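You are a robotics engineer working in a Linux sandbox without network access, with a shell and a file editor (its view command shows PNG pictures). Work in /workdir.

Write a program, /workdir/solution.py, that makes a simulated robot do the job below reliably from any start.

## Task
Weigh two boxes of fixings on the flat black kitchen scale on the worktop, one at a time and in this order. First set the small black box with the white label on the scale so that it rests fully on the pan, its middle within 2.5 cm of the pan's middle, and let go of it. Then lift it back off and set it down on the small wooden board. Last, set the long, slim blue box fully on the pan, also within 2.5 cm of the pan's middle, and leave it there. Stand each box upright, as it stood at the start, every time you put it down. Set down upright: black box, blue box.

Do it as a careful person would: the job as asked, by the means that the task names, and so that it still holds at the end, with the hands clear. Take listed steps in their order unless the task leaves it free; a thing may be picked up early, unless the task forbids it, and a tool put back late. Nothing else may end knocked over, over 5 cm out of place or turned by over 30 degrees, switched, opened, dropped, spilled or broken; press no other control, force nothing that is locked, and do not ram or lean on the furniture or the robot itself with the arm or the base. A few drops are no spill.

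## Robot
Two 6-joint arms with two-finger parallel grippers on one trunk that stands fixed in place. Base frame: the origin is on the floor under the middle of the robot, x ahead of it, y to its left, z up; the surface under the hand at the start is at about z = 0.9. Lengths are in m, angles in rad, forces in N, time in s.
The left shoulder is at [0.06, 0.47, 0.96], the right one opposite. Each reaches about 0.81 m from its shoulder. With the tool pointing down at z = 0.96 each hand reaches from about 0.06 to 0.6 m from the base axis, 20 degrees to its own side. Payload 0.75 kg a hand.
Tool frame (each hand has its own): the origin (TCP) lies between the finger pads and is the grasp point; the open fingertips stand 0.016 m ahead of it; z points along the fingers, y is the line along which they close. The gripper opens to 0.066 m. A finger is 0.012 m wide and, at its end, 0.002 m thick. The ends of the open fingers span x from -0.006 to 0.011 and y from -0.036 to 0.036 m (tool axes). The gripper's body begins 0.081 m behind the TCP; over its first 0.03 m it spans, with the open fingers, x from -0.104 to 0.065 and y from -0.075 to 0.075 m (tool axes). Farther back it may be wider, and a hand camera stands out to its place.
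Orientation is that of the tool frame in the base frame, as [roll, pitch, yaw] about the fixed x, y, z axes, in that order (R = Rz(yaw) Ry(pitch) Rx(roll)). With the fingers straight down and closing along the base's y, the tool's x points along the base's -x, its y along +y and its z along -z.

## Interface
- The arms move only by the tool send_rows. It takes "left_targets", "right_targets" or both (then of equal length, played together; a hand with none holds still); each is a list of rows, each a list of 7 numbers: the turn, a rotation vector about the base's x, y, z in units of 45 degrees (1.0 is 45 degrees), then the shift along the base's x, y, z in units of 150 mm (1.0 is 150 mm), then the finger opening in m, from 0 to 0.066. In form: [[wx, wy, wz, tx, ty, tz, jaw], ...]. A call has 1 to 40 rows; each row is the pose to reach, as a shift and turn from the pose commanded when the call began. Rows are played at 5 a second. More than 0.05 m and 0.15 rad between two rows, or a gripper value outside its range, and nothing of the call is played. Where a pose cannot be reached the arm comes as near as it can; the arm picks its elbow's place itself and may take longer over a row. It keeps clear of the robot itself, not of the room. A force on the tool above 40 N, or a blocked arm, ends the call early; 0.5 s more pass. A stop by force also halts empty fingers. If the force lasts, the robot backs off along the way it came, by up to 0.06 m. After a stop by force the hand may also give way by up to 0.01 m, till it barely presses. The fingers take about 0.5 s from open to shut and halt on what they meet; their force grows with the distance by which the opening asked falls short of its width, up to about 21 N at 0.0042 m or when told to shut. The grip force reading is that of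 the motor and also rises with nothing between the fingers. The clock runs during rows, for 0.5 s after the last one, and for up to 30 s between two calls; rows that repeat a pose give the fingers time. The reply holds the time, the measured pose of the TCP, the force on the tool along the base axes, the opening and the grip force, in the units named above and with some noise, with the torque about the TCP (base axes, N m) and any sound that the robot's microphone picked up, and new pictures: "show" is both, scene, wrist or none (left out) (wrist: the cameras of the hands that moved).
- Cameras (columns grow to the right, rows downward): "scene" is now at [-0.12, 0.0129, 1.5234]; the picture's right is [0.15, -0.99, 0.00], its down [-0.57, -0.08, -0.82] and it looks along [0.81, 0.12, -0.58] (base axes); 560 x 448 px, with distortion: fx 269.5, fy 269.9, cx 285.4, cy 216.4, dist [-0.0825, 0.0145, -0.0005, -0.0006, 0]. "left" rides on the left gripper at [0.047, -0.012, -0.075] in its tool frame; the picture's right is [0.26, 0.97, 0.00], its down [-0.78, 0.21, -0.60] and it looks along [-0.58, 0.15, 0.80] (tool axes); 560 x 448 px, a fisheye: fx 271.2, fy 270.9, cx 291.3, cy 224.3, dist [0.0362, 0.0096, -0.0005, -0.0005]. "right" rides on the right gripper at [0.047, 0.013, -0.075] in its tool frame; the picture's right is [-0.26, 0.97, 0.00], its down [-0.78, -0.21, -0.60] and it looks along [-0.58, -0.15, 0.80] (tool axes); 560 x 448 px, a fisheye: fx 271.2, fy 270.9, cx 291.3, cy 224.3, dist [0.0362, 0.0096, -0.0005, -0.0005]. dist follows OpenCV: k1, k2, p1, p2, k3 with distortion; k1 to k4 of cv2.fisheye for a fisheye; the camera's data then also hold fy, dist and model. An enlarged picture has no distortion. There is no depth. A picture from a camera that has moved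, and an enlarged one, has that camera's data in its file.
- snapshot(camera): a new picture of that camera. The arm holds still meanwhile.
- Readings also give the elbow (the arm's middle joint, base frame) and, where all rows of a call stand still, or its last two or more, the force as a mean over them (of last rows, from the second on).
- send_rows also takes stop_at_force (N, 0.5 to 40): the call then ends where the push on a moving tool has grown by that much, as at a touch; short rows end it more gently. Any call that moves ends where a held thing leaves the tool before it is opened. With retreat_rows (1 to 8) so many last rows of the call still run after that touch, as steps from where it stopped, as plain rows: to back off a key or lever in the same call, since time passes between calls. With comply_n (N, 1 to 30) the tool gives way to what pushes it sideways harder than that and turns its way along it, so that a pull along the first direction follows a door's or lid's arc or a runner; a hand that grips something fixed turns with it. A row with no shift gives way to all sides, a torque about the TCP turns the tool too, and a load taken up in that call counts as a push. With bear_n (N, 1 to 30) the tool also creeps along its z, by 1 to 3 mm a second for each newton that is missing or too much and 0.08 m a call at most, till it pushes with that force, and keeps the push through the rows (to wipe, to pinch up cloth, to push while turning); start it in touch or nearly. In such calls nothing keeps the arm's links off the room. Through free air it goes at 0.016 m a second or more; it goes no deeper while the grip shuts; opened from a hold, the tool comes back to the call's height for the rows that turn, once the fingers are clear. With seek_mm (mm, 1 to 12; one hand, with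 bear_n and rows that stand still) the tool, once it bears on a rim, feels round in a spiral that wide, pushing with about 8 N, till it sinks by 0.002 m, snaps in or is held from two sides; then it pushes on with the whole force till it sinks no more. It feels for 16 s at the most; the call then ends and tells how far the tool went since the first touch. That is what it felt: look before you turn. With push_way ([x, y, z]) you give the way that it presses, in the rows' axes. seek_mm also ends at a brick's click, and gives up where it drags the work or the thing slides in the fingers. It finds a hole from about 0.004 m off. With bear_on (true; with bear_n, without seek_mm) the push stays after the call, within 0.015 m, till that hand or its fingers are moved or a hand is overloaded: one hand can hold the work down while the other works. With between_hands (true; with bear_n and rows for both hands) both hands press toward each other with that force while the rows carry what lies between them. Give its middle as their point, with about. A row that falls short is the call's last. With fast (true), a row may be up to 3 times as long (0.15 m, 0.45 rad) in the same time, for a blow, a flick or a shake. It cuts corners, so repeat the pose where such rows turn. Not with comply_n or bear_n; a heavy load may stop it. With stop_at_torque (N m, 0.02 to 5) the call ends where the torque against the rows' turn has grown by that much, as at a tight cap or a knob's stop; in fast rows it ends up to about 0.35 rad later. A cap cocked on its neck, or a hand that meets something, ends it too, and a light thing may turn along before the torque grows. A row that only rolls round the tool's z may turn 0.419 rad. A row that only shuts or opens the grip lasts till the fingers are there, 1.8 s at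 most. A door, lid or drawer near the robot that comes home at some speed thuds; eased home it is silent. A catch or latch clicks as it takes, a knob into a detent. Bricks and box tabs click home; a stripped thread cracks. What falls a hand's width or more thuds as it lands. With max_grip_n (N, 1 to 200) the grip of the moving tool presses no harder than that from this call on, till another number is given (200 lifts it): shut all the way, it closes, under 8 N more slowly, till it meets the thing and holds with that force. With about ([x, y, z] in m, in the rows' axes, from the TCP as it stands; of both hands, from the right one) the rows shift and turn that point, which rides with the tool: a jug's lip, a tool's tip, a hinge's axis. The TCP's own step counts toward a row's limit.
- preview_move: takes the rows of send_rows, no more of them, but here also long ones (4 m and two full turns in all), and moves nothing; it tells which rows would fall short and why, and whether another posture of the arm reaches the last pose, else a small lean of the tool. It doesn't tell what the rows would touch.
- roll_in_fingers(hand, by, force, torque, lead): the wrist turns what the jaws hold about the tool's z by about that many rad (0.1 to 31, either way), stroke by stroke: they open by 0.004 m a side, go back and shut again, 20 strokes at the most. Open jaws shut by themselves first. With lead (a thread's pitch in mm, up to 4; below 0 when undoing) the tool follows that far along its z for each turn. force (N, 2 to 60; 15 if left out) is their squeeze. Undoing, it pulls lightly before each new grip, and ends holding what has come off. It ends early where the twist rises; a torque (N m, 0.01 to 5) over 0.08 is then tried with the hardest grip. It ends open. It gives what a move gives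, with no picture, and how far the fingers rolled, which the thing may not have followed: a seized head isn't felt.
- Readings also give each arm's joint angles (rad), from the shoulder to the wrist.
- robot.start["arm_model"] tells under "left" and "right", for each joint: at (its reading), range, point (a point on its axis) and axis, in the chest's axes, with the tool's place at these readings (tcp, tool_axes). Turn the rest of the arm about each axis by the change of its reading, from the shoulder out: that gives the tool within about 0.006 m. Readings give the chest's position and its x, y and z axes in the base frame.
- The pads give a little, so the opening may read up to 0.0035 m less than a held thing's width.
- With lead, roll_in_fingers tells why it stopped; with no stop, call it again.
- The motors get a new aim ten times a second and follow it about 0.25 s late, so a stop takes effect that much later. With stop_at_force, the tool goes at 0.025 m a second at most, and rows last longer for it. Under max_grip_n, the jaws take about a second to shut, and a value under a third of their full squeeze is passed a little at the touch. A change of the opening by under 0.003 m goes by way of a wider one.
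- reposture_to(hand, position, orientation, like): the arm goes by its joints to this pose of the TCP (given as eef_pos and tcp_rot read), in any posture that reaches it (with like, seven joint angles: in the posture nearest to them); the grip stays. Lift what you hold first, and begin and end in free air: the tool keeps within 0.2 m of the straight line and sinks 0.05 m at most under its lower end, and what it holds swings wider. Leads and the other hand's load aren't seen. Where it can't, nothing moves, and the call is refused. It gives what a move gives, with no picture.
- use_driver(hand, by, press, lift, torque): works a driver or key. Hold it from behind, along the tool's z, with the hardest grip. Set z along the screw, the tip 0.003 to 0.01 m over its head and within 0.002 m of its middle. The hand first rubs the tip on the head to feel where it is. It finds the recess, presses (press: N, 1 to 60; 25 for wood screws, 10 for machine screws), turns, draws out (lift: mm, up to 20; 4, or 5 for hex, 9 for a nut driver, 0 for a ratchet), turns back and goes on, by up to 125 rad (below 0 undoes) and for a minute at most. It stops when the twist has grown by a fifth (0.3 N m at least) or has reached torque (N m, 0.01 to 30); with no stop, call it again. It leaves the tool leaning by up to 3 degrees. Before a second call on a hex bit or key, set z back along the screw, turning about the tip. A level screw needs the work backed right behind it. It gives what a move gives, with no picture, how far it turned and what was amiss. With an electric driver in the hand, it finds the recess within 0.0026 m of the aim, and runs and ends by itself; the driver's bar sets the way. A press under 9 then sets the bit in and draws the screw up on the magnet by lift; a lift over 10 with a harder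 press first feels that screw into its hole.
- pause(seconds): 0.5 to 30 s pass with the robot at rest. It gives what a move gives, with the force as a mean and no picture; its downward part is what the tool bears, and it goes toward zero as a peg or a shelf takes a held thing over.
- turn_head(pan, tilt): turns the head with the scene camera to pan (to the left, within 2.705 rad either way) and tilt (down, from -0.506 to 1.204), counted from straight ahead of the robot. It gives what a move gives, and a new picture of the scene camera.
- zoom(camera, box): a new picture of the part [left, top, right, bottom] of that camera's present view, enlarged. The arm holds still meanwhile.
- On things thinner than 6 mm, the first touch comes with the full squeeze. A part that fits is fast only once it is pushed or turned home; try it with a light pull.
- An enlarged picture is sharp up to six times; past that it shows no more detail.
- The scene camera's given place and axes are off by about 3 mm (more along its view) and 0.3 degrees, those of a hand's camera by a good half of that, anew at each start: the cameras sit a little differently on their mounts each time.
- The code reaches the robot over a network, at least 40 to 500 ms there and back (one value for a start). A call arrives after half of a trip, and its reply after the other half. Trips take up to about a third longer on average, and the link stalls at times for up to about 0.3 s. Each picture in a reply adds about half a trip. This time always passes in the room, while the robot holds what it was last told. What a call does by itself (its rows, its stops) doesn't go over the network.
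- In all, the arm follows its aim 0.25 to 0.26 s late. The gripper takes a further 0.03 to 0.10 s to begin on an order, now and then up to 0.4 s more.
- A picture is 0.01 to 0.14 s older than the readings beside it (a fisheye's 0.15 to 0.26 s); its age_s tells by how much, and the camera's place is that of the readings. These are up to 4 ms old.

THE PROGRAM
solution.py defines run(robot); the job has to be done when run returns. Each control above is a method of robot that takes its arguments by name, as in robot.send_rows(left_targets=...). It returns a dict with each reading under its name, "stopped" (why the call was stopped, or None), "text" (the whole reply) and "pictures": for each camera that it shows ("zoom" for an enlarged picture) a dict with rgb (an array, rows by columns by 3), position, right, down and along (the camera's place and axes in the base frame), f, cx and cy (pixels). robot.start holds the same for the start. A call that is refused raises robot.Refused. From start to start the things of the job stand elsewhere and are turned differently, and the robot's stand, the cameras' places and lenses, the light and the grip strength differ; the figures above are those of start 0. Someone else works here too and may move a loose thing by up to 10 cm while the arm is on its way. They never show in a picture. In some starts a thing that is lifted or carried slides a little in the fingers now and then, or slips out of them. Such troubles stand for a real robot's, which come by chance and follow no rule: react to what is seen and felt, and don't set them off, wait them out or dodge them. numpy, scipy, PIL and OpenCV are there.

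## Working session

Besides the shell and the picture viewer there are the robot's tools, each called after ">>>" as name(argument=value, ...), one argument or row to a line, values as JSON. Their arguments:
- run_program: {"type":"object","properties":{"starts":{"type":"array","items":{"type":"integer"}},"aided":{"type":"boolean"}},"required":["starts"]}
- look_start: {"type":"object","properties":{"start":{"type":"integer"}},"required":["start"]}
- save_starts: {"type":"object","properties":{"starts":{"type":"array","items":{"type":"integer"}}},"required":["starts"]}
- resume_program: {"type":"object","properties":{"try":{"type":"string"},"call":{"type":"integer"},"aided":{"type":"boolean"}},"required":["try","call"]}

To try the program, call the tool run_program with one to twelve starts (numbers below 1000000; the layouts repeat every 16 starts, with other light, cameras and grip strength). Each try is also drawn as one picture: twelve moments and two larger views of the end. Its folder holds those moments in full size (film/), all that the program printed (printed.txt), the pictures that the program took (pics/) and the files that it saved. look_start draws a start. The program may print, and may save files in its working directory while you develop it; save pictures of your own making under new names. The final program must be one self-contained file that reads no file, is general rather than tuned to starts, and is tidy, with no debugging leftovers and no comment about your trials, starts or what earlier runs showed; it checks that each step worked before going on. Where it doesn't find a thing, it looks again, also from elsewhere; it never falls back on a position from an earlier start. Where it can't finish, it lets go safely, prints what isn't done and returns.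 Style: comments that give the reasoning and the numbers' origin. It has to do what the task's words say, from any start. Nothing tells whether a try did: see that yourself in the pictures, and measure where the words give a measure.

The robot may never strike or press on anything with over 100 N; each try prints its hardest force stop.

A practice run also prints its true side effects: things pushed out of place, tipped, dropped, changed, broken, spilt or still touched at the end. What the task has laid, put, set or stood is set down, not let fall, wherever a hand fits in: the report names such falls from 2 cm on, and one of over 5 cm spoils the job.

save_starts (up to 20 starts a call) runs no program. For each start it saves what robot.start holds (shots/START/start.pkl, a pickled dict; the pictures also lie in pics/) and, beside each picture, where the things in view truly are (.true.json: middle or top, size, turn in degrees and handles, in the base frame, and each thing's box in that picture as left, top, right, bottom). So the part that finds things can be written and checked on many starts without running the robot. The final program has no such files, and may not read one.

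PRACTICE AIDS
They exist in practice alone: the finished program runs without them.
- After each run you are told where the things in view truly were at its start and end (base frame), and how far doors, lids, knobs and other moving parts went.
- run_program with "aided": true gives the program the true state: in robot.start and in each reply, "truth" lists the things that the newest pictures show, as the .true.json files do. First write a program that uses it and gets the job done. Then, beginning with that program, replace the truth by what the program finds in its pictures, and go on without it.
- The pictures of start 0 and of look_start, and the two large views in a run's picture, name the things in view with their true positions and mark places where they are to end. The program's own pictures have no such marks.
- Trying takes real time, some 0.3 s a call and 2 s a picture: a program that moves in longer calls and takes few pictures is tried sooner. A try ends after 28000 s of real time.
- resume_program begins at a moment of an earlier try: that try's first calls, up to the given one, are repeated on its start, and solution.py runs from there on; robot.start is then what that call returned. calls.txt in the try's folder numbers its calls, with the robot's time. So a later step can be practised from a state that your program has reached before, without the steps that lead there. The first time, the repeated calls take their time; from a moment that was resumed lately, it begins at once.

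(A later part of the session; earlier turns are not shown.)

```bash
cd /workdir/dev; cat p6_plan.py p7_job.py
```

```text
# ---------------------------------------------------------------------------
# Planning. Neither hand reaches everywhere, so a box may have to be stood on the worktop
# in between for the other hand to take over. A cost of 1 weighs like one such extra move.
# ---------------------------------------------------------------------------

IMPOSSIBLE = 20
STAND_OFF = 0.085               # back along the fingers; their tips then clear the box by 2.5 cm
CARRY_Z = WORKTOP_Z + 0.045     # a carried box's foot: low, but well over the scale and the board
PAN_MIDDLE, PAN_HALF = np.array([0, 0.018]), np.array([0.073, 0.070])   # in the scale's axes

Move = namedtuple("Move", "arm box grip start end")


def make_grips(box, headings, leans, depth):
    """Tool poses in the box's axes that pinch it over its middle, so that it hangs upright."""
    rot = np.array([turn(2, heading * DEG) @ turn(1, np.pi - lean * DEG)
                    for heading in headings for lean in leans])
    return make_pose(rot, (box.half[2] - depth) * UP - rot @ PINCH)


# The fingers span only the black box's narrow side, but either side of the blue one.
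GRIPS = {BLACK_BOX: make_grips(BLACK_BOX, (90, 270), (10, 25, 38, 48, 57, 65), 0.028),
         BLUE_BOX: make_grips(BLUE_BOX, (0, 90, 180, 270), (25, 45, 60, 75), 0.05)}


def backed(tool, distance):
    return shifted(tool, -distance * tool[..., :3, 2])


def lifted(box, pose):
    return shifted(pose, (CARRY_Z - box.lowest(pose))[..., None] * UP)


def ramp(value, good, bad):
    """A cost that is 0 up to a good value, 1 at a bad one, and soars beyond."""
    share = np.maximum((value - good) / (bad - good), 0)
    return share ** 2 + 100 * np.maximum(share - 1, 0)


def nearness(middles, radii, obstacles):
    """The cost of balls coming near things. The tall box tips at a light touch."""
    cost = 0
    for thing, pose in obstacles.items():
        good, bad = {BLUE_BOX: (0.06, 0.015), BLACK_BOX: (0.035, 0.008)}.get(thing, (0.022, 0.004))
        cost = cost + ramp((thing.distance(pose, middles) - radii).min(-1), good, bad)
    return cost


def joint_cost(joints):
    margin = np.minimum(joints - JOINT_LOW, JOINT_HIGH - joints)
    return 0.4 * ramp(margin, np.array([0.3, 0.1, 0.35, 0.3, 0.3, 0.3]), 0).sum(-1)


def posture_cost(arm, joints, obstacles):
    middles = arm.balls(joints)
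    x, y, z = np.moveaxis(middles, -1, 0)
    # The free space: over the worktop, little wider than the robot, short of the back wall,
    # under the wall cupboards, and in front of the robot's own neck.
    free = np.minimum.reduce([z - WORKTOP_Z + 0.1 * (x < 0.2), 0.6 - np.abs(y), 0.85 - x,
                              np.maximum(0.55 - x, 1.35 - z), np.maximum(x, np.abs(y) - 0.2)])
    return (joint_cost(joints) + ramp((free - BALL_RADII).min(-1), 0.022, 0.004)
            + nearness(middles, BALL_RADII, obstacles))


def hold_cost(arm, box, grips, stops, obstacles):
    """For each grip and stop: the cost of coming in, gripping there and lifting."""
    tool = stops @ grips[:, None]
    joints = arm.joints_for(np.stack([tool, backed(tool, STAND_OFF), lifted(box, stops) @ grips[:, None]]))
    cost = joint_cost(joints).max(0)
    likely = cost < IMPOSSIBLE
    cost[likely] = np.max([posture_cost(arm, part[likely], obstacles) for part in joints], 0)
    # The more the hand leans, the lower its camera hangs beside a box that slips out.
    return cost + 0.1 * (1 + grips[:, None, 2, 2])


def stand(box, points, like, poses):
    """Upright poses of the box over these points, at every 20 degrees from its present heading."""
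    rot = turn(2, np.arange(0, 360, 20) * DEG + np.arctan2(like[1, 0], like[0, 0]))
    return rest_on_support(box, make_pose(rot, points[:, None]).reshape(-1, 4, 4), poses)


def seat(box, pose, plate, plate_pose):
    """How far a box is from the middle of the pan or the board, and how far inside its rim."""
    middle, half = (PAN_MIDDLE, PAN_HALF) if plate is SCALE else (0, plate.half[:2])
    corners = to_local(plate_pose, to_world(pose, box.corners))[..., :2] - middle
    return length(corners.mean(-2)), (half - np.abs(corners)).min((-1, -2))


def goals_on(plate, box, start, poses):
    """Poses on the pan or the board, and their costs. Of the 2.5 cm that the task allows on
    the pan, half is kept for errors."""
    steps = np.arange(-1, 2) * 0.008 if plate is SCALE else np.arange(-4, 5) * 0.014
    offsets = np.array(list(itertools.product(steps, steps, [0])))
    offsets[:, :2] += PAN_MIDDLE * (plate is SCALE)
    goals = stand(box, to_world(poses[plate], offsets), start, poses)
    off, inside = seat(box, goals, plate, poses[plate])
    cost = ramp(off, 0, 0.012) if plate is SCALE else (off / 0.022) ** 2
    others = {thing: pose for thing, pose in poses.items() if thing in BOXES}
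    return goals, cost + ramp(inside, 0.015, 0.005) + nearness(to_world(goals, box.rim), 0, others)


def free_spots(box, start, poses, worktop):
    """Poses on the bare worktop, and their costs; the tall box should not hide anything."""
    points = GRID[::3, ::3].reshape(-1, 3)
    points = points[(worktop.room(points) > 0.05) & (points[:, 0] < 0.72) & (np.abs(points[:, 1]) < 0.42)]
    spots = stand(box, points, start, {})
    middles = spots[:, :3, 3]
    cost = ramp(worktop.room(middles), 0.10, 0.045) + nearness(to_world(spots, box.rim), 0, poses)
    for thing, pose in poses.items():
        if BLUE_BOX in (thing, box):
            to_spot, to_thing = (middles - worktop.eye)[:, :2], (pose[:3, 3] - worktop.eye)[:2]
            in_front = (length(to_spot) < length(to_thing)) == (box is BLUE_BOX)
            cost += 0.5 * in_front * (length(unit(to_spot) - unit(to_thing)) < 0.1)
    return spots, cost


def plan(scene, box, poses, goals):
    """The cheapest chain of moves that brings the box to one of the goals: (cost, moves).
    poses: all other things.  goals: poses and their costs."""
    holder = next((arm for arm in scene.arms if arm.box is box), None)
    start = scene.pose_of(box)
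    groups = [(start[None], np.zeros(1)), free_spots(box, start, poses, scene.worktop), goals]
    stops, stop_cost = (np.concatenate([group[k][group[1] < IMPOSSIBLE] for group in groups]) for k in (0, 1))
    is_goal = np.arange(len(stops)) >= len(stops) - (goals[1] < IMPOSSIBLE).sum()
    way = twist_between(start, stops)
    onward = length(stops[:, :3, 3] - goals[0][goals[1].argmin(), :3, 3])
    stop_cost += 0.1 * length(way[:, :3]) + length(way[:, 3:]) + onward * ~is_goal
    stop_cost[0] = np.inf

    # A hold is an arm, a grip, and the side on which the arm passes the tall box: to change
    # sides with a load it would have to rise over that box.
    grips = np.concatenate([GRIPS[box], [holder.grip]]) if holder else GRIPS[box]
    holds, costs = [], []
    for arm in scene.arms:
        cost = hold_cost(arm, box, grips, stops, poses)
        to_tall = poses[BLUE_BOX][:3, 3] - arm.shoulder if BLUE_BOX in poses else np.zeros(3)
        sides = np.cross(to_tall, wrist_of(stops @ grips[:, None]) - arm.shoulder)[..., 2]
        for side in (-1, 1):
            holds += [(arm, grip) for grip in grips]
            costs.append(cost + 2 * (side * sides < 0) * (length(to_tall) < 0.62))
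    costs = np.concatenate(costs)
    if holder:
        costs[:, 0] = [0 if arm is holder and np.array_equal(grip, holder.grip) else np.inf for arm, grip in holds]

    to_go = np.where(is_goal, 0, np.inf)
    for _ in range(4):
        finish = costs + stop_cost + to_go
        through = 1 + costs + finish.min(1)[:, None]
        to_go = np.where(is_goal, 0, through.min(0))
    moves, here = [], 0
    while to_go[0] < IMPOSSIBLE and not is_goal[here]:
        hold = through[:, here].argmin()
        there = finish[hold].argmin()
        moves.append(Move(holds[hold][0], box, holds[hold][1], stops[here], stops[there]))
        here = there
    return to_go[0], moves


def route(scene, arm, start, end, poses, box=None, grip=None):
    """A clear way between two postures, as joint angles; None if there is none. It is a
    cubic curve whose two inner control points are improved by random trial. A carried box
    is kept upright and as low as may be."""
    share = np.linspace(0, 1, 25)[:, None]
    bulges = np.c_[3 * share * (1 - share) ** 2, 3 * share ** 2 * (1 - share)]

    def rate(controls):
        detour = bulges @ controls
        joints = start + share * (end - start) + detour[..., :6]
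        cost = 0
        if box:
            pose = arm.pose_at(joints) @ np.linalg.inv(grip)
            if tilt_of(pose[0, 0]) < 20 * DEG:
                level = righted(pose)
                pose = shifted(level, wrist_of(pose @ grip) - wrist_of(level @ grip))
            rise = np.maximum(detour[..., 6], 0)
            pose = shifted(lifted(box, pose), rise[..., None] * UP)
            joints = arm.joints_for(pose @ grip)
            cost = (nearness(to_world(pose, box.rim), 0, poses) + 15 * rise
                    + np.clip(1 - scene.worktop.room(pose[..., :3, 3]) / 0.06, 0, 1))
        cost = cost + posture_cost(arm, joints, poses)
        steps = np.abs(np.diff(joints, axis=1))
        travel = length(steps * [0.5, 0.5, 0.35, 0.15, 0.2, 0.1]).sum(1)
        # A way may begin in a tight spot, but must not get tighter than that.
        worst = (cost - cost[:, :1]).max(1) + ramp(steps.max((1, 2)), 0.3, 0.6)
        return 3 * cost.mean(1) + 0.3 * worst + 2 * travel, worst, joints

    random = np.random.default_rng(0)
    best = np.zeros((1, 2, 7))
    for width in (1, 0.6, 0.35, 0.2, 0.1):
        noise = random.standard_normal((200, 2, 7)) * random.random((200, 1, 1))
        controls = np.concatenate([best, best[random.integers(len(best), size=200)]
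                                   + width * noise * [0.8, 0.9, 0.9, 0.6, 0.8, 0.6, 0.2]])
        total, worst, joints = rate(controls)
        order = np.argsort(total)
        best = controls[order[:8]]
    return joints[order[0]] if worst[order[0]] < 3 else None


def next_move(scene, box, plate):
    """The first move toward standing the box on the plate. If the other box is much in the way
    (and can be fetched later), that is a move that sets it aside."""
    start = scene.pose_of(box)
    others = scene.without(box)
    cost, moves = plan(scene, box, others, goals_on(plate, box, start, others))
    if box is BLACK_BOX and box in scene.poses and cost > 3:
        others = scene.without(*BOXES)
        free_cost, free_moves = plan(scene, box, others, goals_on(plate, box, start, others))
        if free_moves and free_cost < cost - 2:
            moves = moves_aside(scene, free_moves) or moves
    if not moves:
        raise Setback(f"no way is found to bring the {box.name} to the {plate.name}")
    return moves[0]


def moves_aside(scene, wanted):
    """Moves that take the blue box out of the way of the wanted ones."""
    spots, cost = free_spots(BLUE_BOX, scene.poses[BLUE_BOX], scene.without(BLUE_BOX), scene.worktop)
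    for arm, box, grip, start, end in wanted:
        ends = arm.joints_for(np.array([start, end]) @ grip)
        for joints in np.linspace(*ends, 8):
            cost += nearness(arm.balls(joints), BALL_RADII, {BLUE_BOX: spots})
            cost += nearness(to_world(arm.pose_at(joints) @ np.linalg.inv(grip), box.corners), 0, {BLUE_BOX: spots})
    return plan(scene, BLUE_BOX, scene.without(BLUE_BOX), (spots, cost))[1]


# ---------------------------------------------------------------------------
# Handling the boxes
# ---------------------------------------------------------------------------

OVERHEAD_Z = 1.165      # 2.5 cm over the top of the blue box when it stands on the scale


def park_posture(arm):
    """High and to the side, out of the head camera's way, with the hand's camera on the things."""
    tool = make_pose(turn(2, -arm.side * 55 * DEG) @ turn(1, 155 * DEG), [0.30, 0.38 * arm.side, 1.19])
    return inverse(shifted(tool, -arm.shoulder))


def overhead(arm, joints):
    """The posture, raised at the shoulder until the whole hand is higher than all the things."""
    raised = joints - np.outer(np.arange(0, 0.8, 0.02), np.eye(6)[1])
    lowest = (arm.balls(raised)[..., 2] - BALL_RADII)[:, :len(HAND_BALLS)].min(1)
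    return raised[np.minimum(lowest, OVERHEAD_Z).argmax()]


def leave_start(arm):
    """The fingertips start as low as the tall box's top, so they rise first, and fold in
    a little, as the arm may be stretched."""
    inward = unit((arm.shoulder - arm.tool[:3, 3]) * [1, 1, 0])
    arm.go_straight(shifted(arm.tool, 0.045 * (UP + inward)), CARRY_PACE)
    arm.follow(np.linspace(arm.joints, park_posture(arm), 12), FREE_PACE)


def travel(scene, arm, joints):
    way = route(scene, arm, arm.joints, joints, scene.poses, arm.box, arm.grip)
    if way is None:
        raise Setback(f"the {arm.name} arm has no clear way")
    arm.follow(way, CARRY_PACE if arm.box else FREE_PACE)
    return way


def park(scene, arm):
    """Up first, then across: a thing that has been moved meanwhile is not hit that way."""
    for joints in (overhead(arm, arm.joints), park_posture(arm)):
        if length(joints - arm.joints) > 0.06:
            way = route(scene, arm, arm.joints, joints, scene.poses)
            arm.follow(np.linspace(arm.joints, joints, 12) if way is None else way, FREE_PACE)


def sight(scene, arm, target=None, view=None):
    """Look with the hand's camera to learn where the hand truly is among the things.
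    Returns the target's pose, or None if it is in view and not where it was expected."""
    view = scene.cover_robot(view or arm.view(), [other for other in scene.arms if other is not arm])
    if arm.box:
        view.cover_thing(arm.box, arm.box_pose, 0.002)
    fit = arm.locate(view, scene.poses, dict.fromkeys(scene.poses, spread(0, 1, 0.002, 0)))
    if target is None or (fit.seen[target] > 100 and min(fit.share(target), fit.share(*scene.poses)) <= 0.55):
        return None
    return fit.poses[target]


def pick(scene, arm, box, grip):
    stand_off = arm.joints_for(backed(scene.poses[box] @ grip, STAND_OFF))
    for joints in (overhead(arm, stand_off), stand_off):
        travel(scene, arm, joints)
        if scene.disturbed():
            raise Setback("something has been moved")

    # The last stop outside the box has the fingertips 8 mm before it. From there on the open
    # fingers have only 5 mm to spare on each side of the black box, so the aim is checked twice more.
    distances = np.arange(0, STAND_OFF, 0.002)
    tips = to_world(grip, np.outer(0.016 - distances, UP))
    mouth = distances[box.distance(np.eye(4), tips) < 0.008].max()
    for here, there in itertools.pairwise((STAND_OFF, mouth, mouth / 2, 0)):
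        pose = sight(scene, arm, box)
        if pose is None:
            raise Setback(f"the {box.name} is not where it was")
        if here < STAND_OFF:
            arm.settle(backed(pose @ grip, here))
        arm.depth = STAND_OFF - there
        arm.go_straight(backed(pose @ grip, there))
    arm.settle(pose @ grip)

    width = 2 * np.abs(grip[:3, 1]) @ box.half
    arm.set_jaw(*np.arange(OPEN - 0.005, width - 0.008, -0.005), 0)
    if abs(arm.width - width) > 0.005:      # the pads give by up to 3.5 mm
        raise Setback(f"the fingers did not close on the {box.name}")
    # Closing has centred the box between the fingers and squared it to them.
    off = twist_between(np.eye(4), np.linalg.inv(pose @ grip) @ arm.tool)
    arm.box, arm.grip, arm.depth = box, grip @ twisted(np.eye(4), off * [0, 1, 0, 1, 0, 1]), 0
    del scene.poses[box]


def check_hold(arm):
    """See how the box sits in the fingers: it can slide and swing only between their faces.
    Returns the picture."""
    view, axes = arm.view(), arm.tool[:3, :3]
    view.cover_thing(arm.box, arm.box_pose, -0.002, covered=0)      # it is nearer than the fingertips
    play = block_diag(axes, axes) @ np.diag([0.7 * DEG, 3 * DEG, 0.7 * DEG, 0.004, 0.0007, 0.004])
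    from_pinch = arm.box_pose[:3, 3] - to_world(arm.tool, PINCH[None])[0]
    play[3:] += np.cross(play[:3].T, from_pinch).T
    fit = Fit(view, {arm.box: arm.box_pose}, {arm.box: play})
    if fit.share(arm.box) > 0.45:
        arm.grip = np.linalg.inv(fit.poses[arm.box]) @ arm.tool
    return view


def lower(arm, end):
    """Bring the held box down on its place, the last bit in steps of 5 mm, until the arm no
    longer follows. The force reading is too full of friction to tell the touch."""
    tool = end @ arm.grip
    arm.go_straight(shifted(tool, 0.014 * UP))
    height, pressed = arm.tool[2, 3] - tool[2, 3], 0
    # A stall above the expected height is more likely friction, which yields within 2 cm.
    while pressed < (0.008 if height < 0.004 else 0.02):
        if height < -0.015:
            raise Setback(f"the {arm.box.name} found nothing to stand on")
        arm.go_straight(shifted(tool, (height - 0.005) * UP))
        sunk, height = height - (arm.tool[2, 3] - tool[2, 3]), arm.tool[2, 3] - tool[2, 3]
        pressed = pressed + 0.005 - sunk if sunk < 0.0025 else 0


def let_go(scene, arm):
    """Open slowly, and draw the fingers straight back off the box."""
    if arm.box:
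        scene.poses[arm.box] = rest_on_support(arm.box, righted(arm.box_pose), scene.poses)
        arm.box, arm.grip, arm.depth = None, None, STAND_OFF
    tool = arm.tool
    arm.set_jaw(*np.arange(arm.width + 0.002, OPEN - 0.004, 0.005), OPEN)
    depth, arm.depth = arm.depth, 0
    for share in (0.25, 0.55, 1):
        arm.go_straight(backed(tool, share * depth))


def carry_out(scene, move, plate):
    """One pick and place. plate: where the box is to end up, or None if it is only set aside."""
    arm, box, grip, _, end = move
    pick(scene, arm, box, grip)
    arm.go_straight(lifted(box, arm.box_pose) @ arm.grip)
    check_hold(arm)
    for arrived in (False, True, True, True, True):
        if scene.disturbed():
            scene.refresh()
            end = next_move(scene, box, plate or SCALE).end
        elif arrived:
            break
        travel(scene, arm, arm.joints_for(lifted(box, end) @ arm.grip))
        sight(scene, arm, view=check_hold(arm))
    lower(arm, end)
    let_go(scene, arm)
    park(scene, arm)


def make_safe(scene):
    for arm in scene.arms:
        if arm.box and arm.holds():
            raise RuntimeError("still holding")
        if arm.box:
            scene.poses[arm.box] = rest_on_support(arm.box, righted(arm.box_pose), scene.poses)
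            arm.box = arm.grip = None
            arm.follow([overhead(arm, arm.joints)], CARRY_PACE)
            arm.set_jaw(OPEN)
        elif arm.depth:
            let_go(scene, arm)
        park(scene, arm)


def is_placed(scene, box, plate):
    """Upright and wholly on the pan or the board; on the pan also within 2 cm of its middle,
    which leaves 5 mm of the task's measure for the error of seeing it."""
    off, inside = seat(box, scene.poses[box], plate, scene.poses[plate])
    return tilt_of(scene.poses[box]) < 5 * DEG and inside > 0.001 and (plate is BOARD or off < 0.02)


def bring(scene, box, plate):
    for _ in range(8):
        try:
            move = next_move(scene, box, plate)
            carry_out(scene, move, plate if move.box is box else None)
            scene.refresh()
            if is_placed(scene, box, plate):
                return
        except Setback:
            make_safe(scene)
            scene.refresh()
    raise RuntimeError("gave up")


def run(robot):
    arms = [Arm(robot, name) for name in ("left", "right")]
    for arm in arms:
        arm.calibrate_mount(robot.start["pictures"][arm.name])
        leave_start(arm)
    scene = Scene(robot, arms)
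    scene.refresh()
    for arm in arms:
        sight(scene, arm)
    for box, plate in ((BLACK_BOX, SCALE), (BLACK_BOX, BOARD), (BLUE_BOX, SCALE)):
        bring(scene, box, plate)
```

```bash
cd /workdir/dev; cat p2_vis.py
```

```text
# ---------------------------------------------------------------------------
# What the things look like. Sizes and marks were measured on enlarged pictures.
# ---------------------------------------------------------------------------

# Colours are handled as (lightness, blueness) of the logarithm of RGB, so that
# differences do not depend on a camera's brightness or colour cast. Each of these
# weights makes the step from a thing's surroundings into the thing about +0.8.
DARK, BLUE, WOOD, BRIGHT = (-1.0, 0.0), (-0.4, 1.5), (0.0, -2.0), (0.8, 0.0)
CHANNELS = np.array([[1 / 3, -0.5], [1 / 3, -0.5], [1 / 3, 1.0]], np.float32)

# An edge sample: its place, the piece of edge that it stands for, the normals of the
# two faces that meet there, and its contrast. The border of a flat patch such as a
# label has its outward direction in place of the second normal.
EDGE = np.dtype([("at", float, 3), ("step", float, 3), ("face", float, 3),
                 ("side", float, 3), ("flat", bool), ("contrast", float, 2)])


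def edge(start, end, face, side, contrast, flat=False, spacing=0.004):
    start, end = np.asarray(start, float), np.asarray(end, float)
    count = max(1, round(length(end - start) / spacing))
    samples = np.zeros(count, EDGE)
    samples["step"] = (end - start) / count
    samples["at"] = start + samples["step"] * (np.arange(count)[:, None] + 0.5)
    samples["face"], samples["side"] = face, side
    samples["flat"], samples["contrast"] = flat, contrast
    return samples


def block_edges(size, contrast):
    half, axes, edges = np.array(size) / 2, np.eye(3), []
    for k, a, b in itertools.product(range(3), (-1, 1), (-1, 1)):
        face, side = a * axes[k - 1], b * axes[k - 2]
        edges.append(edge((face + side - axes[k]) * half, (face + side + axes[k]) * half,
                          face, side, contrast))
    return edges


def patch_edges(middle, face, width, height, contrast):
    """The border of a rectangle on a face; its width lies along the thing's x."""
    across = np.array([width / 2, 0, 0])
    upward = np.cross(face, [1, 0, 0]) * height / 2
    return [edge(middle + out - along, middle + out + along, face, unit(out), contrast, True)
            for out, along in ((across, upward), (-across, upward),
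                               (upward, across), (-upward, across))]


def plate_edges(size, radius):
    """The rim of the scale's round-cornered glass plate. The housing under it is set
    back, and hides behind the near rim only when seen from steeper than about 35 degrees."""
    half, rim = np.array(size) / 2, []
    for quarter, part in itertools.product(range(4), np.linspace(0, 1, 4)):
        corner = np.sign(turn(2, (quarter + 0.5) * np.pi / 2)[:, 0]) * (half - radius)
        rim.append(corner + radius * turn(2, (quarter + part) * np.pi / 2)[:, 0]
                   + UP * (half[2] - 0.001))
    return [edge(a, b, UP, 0.6 * unit(np.cross(b - a, UP)) - 0.8 * UP, DARK, spacing=0.006)
            for a, b in zip(rim, rim[1:] + rim[:1])]


class Thing:
    """A block with its origin in its middle and its z up when it stands as it should."""

    def __init__(self, name, size, colour, edges):
        self.name = name
        self.half = np.array(size) / 2
        self.colour = np.array(colour)      # lightness and blueness beside the worktop's
        self.edges = np.concatenate(edges)
        self.corners = np.array(list(itertools.product((-1, 1), repeat=3))) * self.half
        # Points on its upright edges and faces, for judging how near it comes to other things.
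        self.rim = np.array(list(itertools.product((-1, 0, 1), (-1, 0, 1), (-1, 0)))) * self.half

    def lowest(self, pose):
        return to_world(pose, self.corners)[..., 2].min(-1)

    def apart(self, pose, other):
        """How far a corner moves at most from one pose to the other."""
        return length(to_world(pose, self.corners) - to_world(other, self.corners)).max(-1)

    def distance(self, pose, points):
        beyond = np.abs(to_local(pose, points)) - self.half
        return length(np.maximum(beyond, 0)) + np.minimum(beyond.max(-1), 0)

    def hides(self, pose, eye, points, margin=0.002):
        """Which of the points lie behind this thing, seen from the eye?"""
        origin = to_local(pose, eye[None])[0]
        ray = to_local(pose, points) - origin + 1e-12
        half = self.half + [margin, margin, 0]
        one, other = (-half - origin) / ray, (half - origin) / ray
        enters, leaves = np.minimum(one, other).max(-1), np.maximum(one, other).min(-1)
        return (enters < leaves) & (leaves > 0) & (enters < 1 - 0.005 / length(ray))


def labelled_box(name, size, colour, contrast, lip=()):
    """Both boxes bear a white label on their y faces: 0.815 by 0.607 of the box's width,
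    with its middle 0.527 of that width under the top. A lip takes the place of a top edge."""
    width, depth, height = size
    edges = block_edges(size, contrast)
    if lip:
        edges = [*lip, *(line for line in edges if (line["face"][0] + line["side"][0]) @ [0, -1, 1] < 2)]
    for face in (np.array([0, -1, 0]), np.array([0, 1, 0])):
        middle = face * depth / 2 + UP * (height / 2 - 0.527 * width)
        edges += patch_edges(middle, face, 0.815 * width, 0.607 * width, BRIGHT)
    return Thing(name, size, colour, edges)


WHITE_LIP = [edge([-0.027, y, z], [0.027, y, z], face, side, BRIGHT, True) for y, z, face, side in (
    (-0.045, 0.0418, [0, -0.9, 0.43], [0, -0.43, -0.9]), (-0.0395, 0.0429, UP, [0, 1, 0]))]
BLACK_BOX = labelled_box("black box", (0.055, 0.090, 0.085), (-1.05, 0.08), DARK, WHITE_LIP)
BLUE_BOX = labelled_box("blue box", (0.045, 0.040, 0.220), (-0.55, 0.44), BLUE)
SCALE = Thing("scale", (0.170, 0.220, 0.018), (-1.15, 0.02),
              plate_edges((0.170, 0.220, 0.018), 0.02)
              + patch_edges(np.array([0, -0.085, 0.009]), UP, 0.060, 0.024, BRIGHT))
BOARD = Thing("board", (0.200, 0.130, 0.018), (-0.43, -0.47),
              patch_edges(0.009 * UP, UP, 0.200, 0.130, WOOD))
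THINGS = (BLUE_BOX, SCALE, BOARD, BLACK_BOX)        # in the order in which they are best found
BOXES = (BLACK_BOX, BLUE_BOX)


# The outline of a fully open finger and of the rail behind it as the hand's camera sees
# them (tool axes), triangulated from the two hands' mirrored cameras.
FINGER_OUTLINE = np.array([[0.0217, 0.0519, -0.0404], [0.0088, 0.0332, 0.0137], [0, 0.0326, 0.0129],
                           [-0.0256, 0.0399, -0.0529], [-0.03, 0.04, -0.1], [0.03, 0.08, -0.1],
                           [0.03, 0.06, -0.06]])
RAIL_OUTLINE = np.array([[0, -0.07, -0.071], [0, 0.07, -0.071], [0, 0.07, -0.1], [0, -0.07, -0.1]])


def finger_edges():
    edges = []
    for sign in (-1, 1):
        heel, tip, toe, root = FINGER_OUTLINE[:4] * [1, sign, 1]
        face = [0.3, -sign, -0.3]
        edges += [edge(heel, tip, face, [1, 0, 0.3], DARK, True, 0.002),
                  edge(tip, toe, face, [0, 0, 1], DARK, True, 0.002),
                  edge(toe, root, face, [-1, 0, 0.3], DARK, True, 0.002)]
    return edges


FINGERS = Thing("fingers", (0, 0, 0), (0, 0), finger_edges())


# ---------------------------------------------------------------------------
# Pictures, and fitting the things' edges to them
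# ---------------------------------------------------------------------------

def camera_pose(picture):
    axes = np.array([picture["right"], picture["down"], picture["along"]]).T
    return make_pose(Rotation.from_matrix(axes).as_matrix(), picture["position"])


class View:
    """A picture with its camera, and a mask of the parts that the robot covers."""

    def __init__(self, picture, pose=None):
        self.picture = picture
        self.pose = camera_pose(picture) if pose is None else pose
        self.rgb = cv2.GaussianBlur(np.asarray(picture["rgb"], np.float32), (0, 0), 0.7) + 5
        self.border = np.ones(self.rgb.shape[:2], np.uint8)
        self.border[3:-3, 3:-3] = 0
        if picture.get("model") == "fisheye":       # black beyond 64 degrees off the axis
            rows, columns = np.indices(self.border.shape)
            off_axis = np.hypot(columns - picture["cx"], rows - picture["cy"])
            self.border[off_axis > 1.12 * picture["f"]] = 1
        self.covered = self.border.copy()

    def project(self, points):
        picture = self.picture
        x, y, z = np.moveaxis((points - self.pose[:3, 3]) @ self.pose[:3, :3], -1, 0)
        k = picture.get("dist")
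        if picture.get("model") == "fisheye":
            radius = np.hypot(x, y) + 1e-12
            angle = np.minimum(np.arctan2(radius, z), 1.9)
            gain = angle * np.polyval([k[3], k[2], k[1], k[0], 1], angle ** 2) / radius
            x, y = x * gain, y * gain
        else:
            x, y = x / np.maximum(z, 0.02), y / np.maximum(z, 0.02)
            if k is not None:
                r2 = np.minimum(x * x + y * y, 4)
                gain = np.polyval([k[4], k[1], k[0], 1], r2) + 2 * (k[2] * y + k[3] * x)
                x, y = x * gain + k[3] * r2, y * gain + k[2] * r2
        return np.stack([picture["f"] * x + picture["cx"],
                         picture.get("fy", picture["f"]) * y + picture["cy"]], -1)

    @staticmethod
    def read(image, pixels):
        columns = np.clip(pixels[..., 0] + 0.5, 0, image.shape[1] - 1).astype(int)
        rows = np.clip(pixels[..., 1] + 0.5, 0, image.shape[0] - 1).astype(int)
        return image[rows, columns]

    def tones(self, blur):
        return np.log(cv2.GaussianBlur(self.rgb, (0, 0), blur)) @ CHANNELS

    def cover_outline(self, points, margin_px):
        """Mask what lies within a closed line through the points."""
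        line = np.linspace(points, np.roll(points, -1, 0), 8, axis=1).reshape(-1, 3)
        pixels = np.round(self.project(line)).astype(np.int32)
        cv2.fillPoly(self.covered, [pixels], 1)
        cv2.polylines(self.covered, [pixels], True, 1, 2 * margin_px)

    def cover_thing(self, thing, pose, margin, covered=1):
        points = thing.edges["at"] * (1 + margin / thing.half)
        pixels = np.clip(self.project(to_world(pose, points)), -9999, 9999)
        cv2.fillConvexPoly(self.covered, cv2.convexHull(pixels.astype(np.int32)), covered)
        self.covered |= self.border

    def cover_balls(self, middles, radii):
        pixels = self.project(middles)
        rims = self.project(middles[:, None] + radii[:, None, None] * self.pose[:3, :3].T)
        right, down, along = length(rims - pixels[:, None]).T
        for pixel, size in zip(pixels, np.hypot(np.maximum(right, down), along)):
            cv2.circle(self.covered, (round(pixel[0]), round(pixel[1])), round(min(size, 300)), 1, -1)

    def outline(self, thing, pose, others, edges=None):
        """For each edge sample of a thing (at one pose or many): its place, pixel, outward
        direction and length in the picture, whether it belongs to the outline or to a
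        patch that faces the camera, and whether nothing hides it then."""
        edges = thing.edges if edges is None else edges
        eye = self.pose[:3, 3]
        toward = unit(to_local(pose, eye[None]) - edges["at"])
        face, side = (toward * edges["face"]).sum(-1), (toward * edges["side"]).sum(-1)
        shown = np.where(edges["flat"], face > 0.2, face * side < 0)
        outward = edges["side"] + edges["face"] * ~edges["flat"][:, None]
        points = to_world(pose, edges["at"])
        pixels = self.project(points)
        along = 10 * (self.project(to_world(pose, edges["at"] + 0.1 * edges["step"])) - pixels)
        out = self.project(to_world(pose, edges["at"] + 0.0005 * outward)) - pixels
        normal = unit(along[..., ::-1] * [1, -1])
        normal *= np.sign((normal * out).sum(-1))[..., None]
        seen = shown & (self.read(self.covered, pixels) == 0)
        for other, where in others.items():
            if other is not thing:
                seen &= ~other.hides(where, eye, points)
                if length(other.colour - thing.colour) < 0.3:   # black on black has no outline
                    seen &= edges["flat"] | ~other.hides(where, eye, eye + 9 * (points - eye))
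        return points, pixels, normal, length(along), shown, seen

    def step_across(self, tones, pixels, normal, contrast, gap):
        """How far (0 to 1) the picture shows the expected step at these samples."""
        step = self.read(tones, pixels - gap * normal) - self.read(tones, pixels + gap * normal)
        return np.clip((step * contrast).sum(-1) / 0.6, -0.3, 1)

    def nearest_edges(self, pixels, normal, contrast, reach):
        """Distance (px, outward) from each sample to its edge, and whether there is one."""
        offsets = np.arange(-reach - 2, reach + 2.1, 0.5)
        grid = (pixels[:, None] + offsets[:, None] * normal[:, None]).astype(np.float32)
        profile = cv2.remap(self.rgb, grid, None, cv2.INTER_LINEAR, borderMode=cv2.BORDER_REPLICATE)
        tone = ((profile / profile.mean(1, keepdims=True)) @ CHANNELS * contrast[:, None]).sum(-1)
        step = tone[:, :-6] + tone[:, 1:-5] - tone[:, 5:-1] - tone[:, 6:]
        offsets = offsets[3:-3]
        before, here, after = step[:, :-2], step[:, 1:-1], step[:, 2:]
        peaks = np.where((here >= before) & (here > after), here, 0)
        peaks[self.read(self.covered, grid[:, 4:-4]) > 0] = 0
        best = (np.minimum(peaks, 1) * (1 - 0.4 * np.abs(offsets[1:-1]) / reach)).argmax(1)
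        before, here, after, peak = (a[np.arange(len(best)), best] for a in (before, here, after, peaks))
        between = np.clip(0.25 * (after - before) / (2 * here - before - after + 1e-9), -0.25, 0.25)
        return offsets[1:-1][best] + between, peak > 0.3


class Fit:
    """Moves the camera and the things, each within its given spread, until the things'
    edges lie on edges in the picture. The camera turns about the pivot.

    poses: the things' poses afterwards.  twist, cov: the camera's change and its covariance.
    found, seen: for each thing, the pixels of edge that were matched and that were in view.
    """

    def __init__(self, view, poses, spreads, camera_spread=None, pivot=None):
        self.view, self.things = view, list(spreads)
        self.first_poses, self.poses = poses, dict(poses)
        self.pivot = view.pose if pivot is None else pivot
        self.mount = np.linalg.inv(self.pivot) @ view.pose
        self.scale = block_diag(np.zeros((6, 6)) if camera_spread is None else camera_spread,
                                *spreads.values())
        self.tones = {}
        results = [self.settle(guess) for guess in self.guesses()]
        self.score, state, information, self.found, self.seen = max(results, key=lambda r: r[0])
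        self.strain = length(state)         # how many standard deviations it all moved
        self.twist = self.apply(state)[0]
        self.cov = (self.scale @ np.linalg.solve(information, self.scale.T))[:6, :6]

    def share(self, *things):
        return sum(self.found[thing] for thing in things) / max(sum(self.seen[thing] for thing in things), 1)

    def merit(self, thing):
        """For choosing among fits: matched edge counts for, missing edge against."""
        return self.score - (self.seen[thing] - self.found[thing])

    def apply(self, state):
        twists = (self.scale @ state).reshape(-1, 6)
        self.view.pose = twisted(self.pivot, twists[0]) @ self.mount
        for thing, twist in zip(self.things, twists[1:]):
            self.poses[thing] = twisted(self.first_poses[thing], twist)
        return twists

    def samples(self, state):
        """The visible edge samples, and how their pixels move with the state."""
        pivot = self.pivot[:3, 3] + self.apply(state)[0, 3:]
        parts = []
        for index, thing in enumerate(self.things):
            *columns, _, seen = self.view.outline(thing, self.poses[thing], self.poses)
            points, pixels, normal, size = (column[seen] for column in columns)
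            shift = (self.view.project(points[:, None] + 1e-5 * np.eye(3)) - pixels[:, None]) / 1e-5
            shift = np.swapaxes(shift, 1, 2)
            slope = np.zeros((len(points), 2, len(state)))
            for block, sign, origin in ((0, -1, pivot), (index + 1, 1, self.poses[thing][:3, 3])):
                spin = np.cross((points - origin)[:, None], shift)
                slope[..., 6 * block:6 * block + 6] = sign * np.concatenate([spin, shift], -1)
            parts.append((pixels, normal, np.minimum(size, 8), thing.edges["contrast"][seen],
                          slope @ self.scale, np.full(len(points), index)))
        return [np.concatenate(column) for column in zip(*parts)]

    def guesses(self):
        """No change, and the best of some thousand random ones: the true edges may be
        too far off (30 px for a hand's camera) to be followed from where they are expected."""
        zero = np.zeros(len(self.scale))
        pixels, normal, size, contrast, slope, _ = self.samples(zero)
        if len(pixels) == 0:
            return [zero]
        pick = slice(None, None, len(pixels) // 150 + 1)
        pixels, normal, size, contrast, slope = (a[pick] for a in (pixels, normal, size, contrast, slope))
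        gap = np.clip(np.median(length(length(slope))) / 4, 1.5, 5)
        tones = self.view.tones(gap / 2)
        random = np.random.default_rng(0)
        best = zero[None]
        for width, count in ((1.2, 3000), (0.4, 1000), (0.15, 1000)):
            states = best[random.integers(len(best), size=count)]
            states = np.vstack([best, states + width * random.standard_normal(states.shape)])
            moved = pixels + (states @ slope.reshape(-1, len(zero)).T).reshape(len(states), -1, 2)
            step = self.view.step_across(tones, moved, normal, contrast, gap)
            step[self.view.read(self.view.covered, moved) > 0] = 0.2
            best = states[np.argsort(-(step @ size))[:20]]
        return [zero, best[0], best[5], best[19]]

    def settle(self, state):
        """Robust least squares, with an ever shorter search for each sample's edge."""
        information = np.eye(len(state))
        for reach in (7, 5, 3, 2.5, 2.5):
            pixels, normal, size, contrast, slope, owner = self.samples(state)
            if len(pixels) == 0:
                nothing = dict.fromkeys(self.things, 0)
                return -np.inf, state, information, nothing, nothing
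            miss, has_edge = self.view.nearest_edges(pixels, normal, contrast, reach)
            slope = (slope * normal[..., None]).sum(1)
            change = np.zeros(len(state))
            for _ in range(4):
                # Every 8 px of edge count as one measurement that is good to 0.7 px.
                weight = has_edge * size / 8 / 0.7 ** 2 / (1 + ((miss - slope @ change) / (0.5 * reach)) ** 2) ** 2
                information = np.eye(len(state)) + slope.T @ (weight[:, None] * slope)
                change = np.linalg.solve(information, slope.T @ (weight * miss) - state)
            state = state + change
        miss = np.abs(miss - slope @ change)
        matched = size * has_edge * (miss < 1.5)
        found = {thing: matched[owner == k].sum() for k, thing in enumerate(self.things)}
        seen = {thing: size[owner == k].sum() for k, thing in enumerate(self.things)}
        return matched @ (1 - miss / 3) - 2 * state @ state, state, information, found, seen
```

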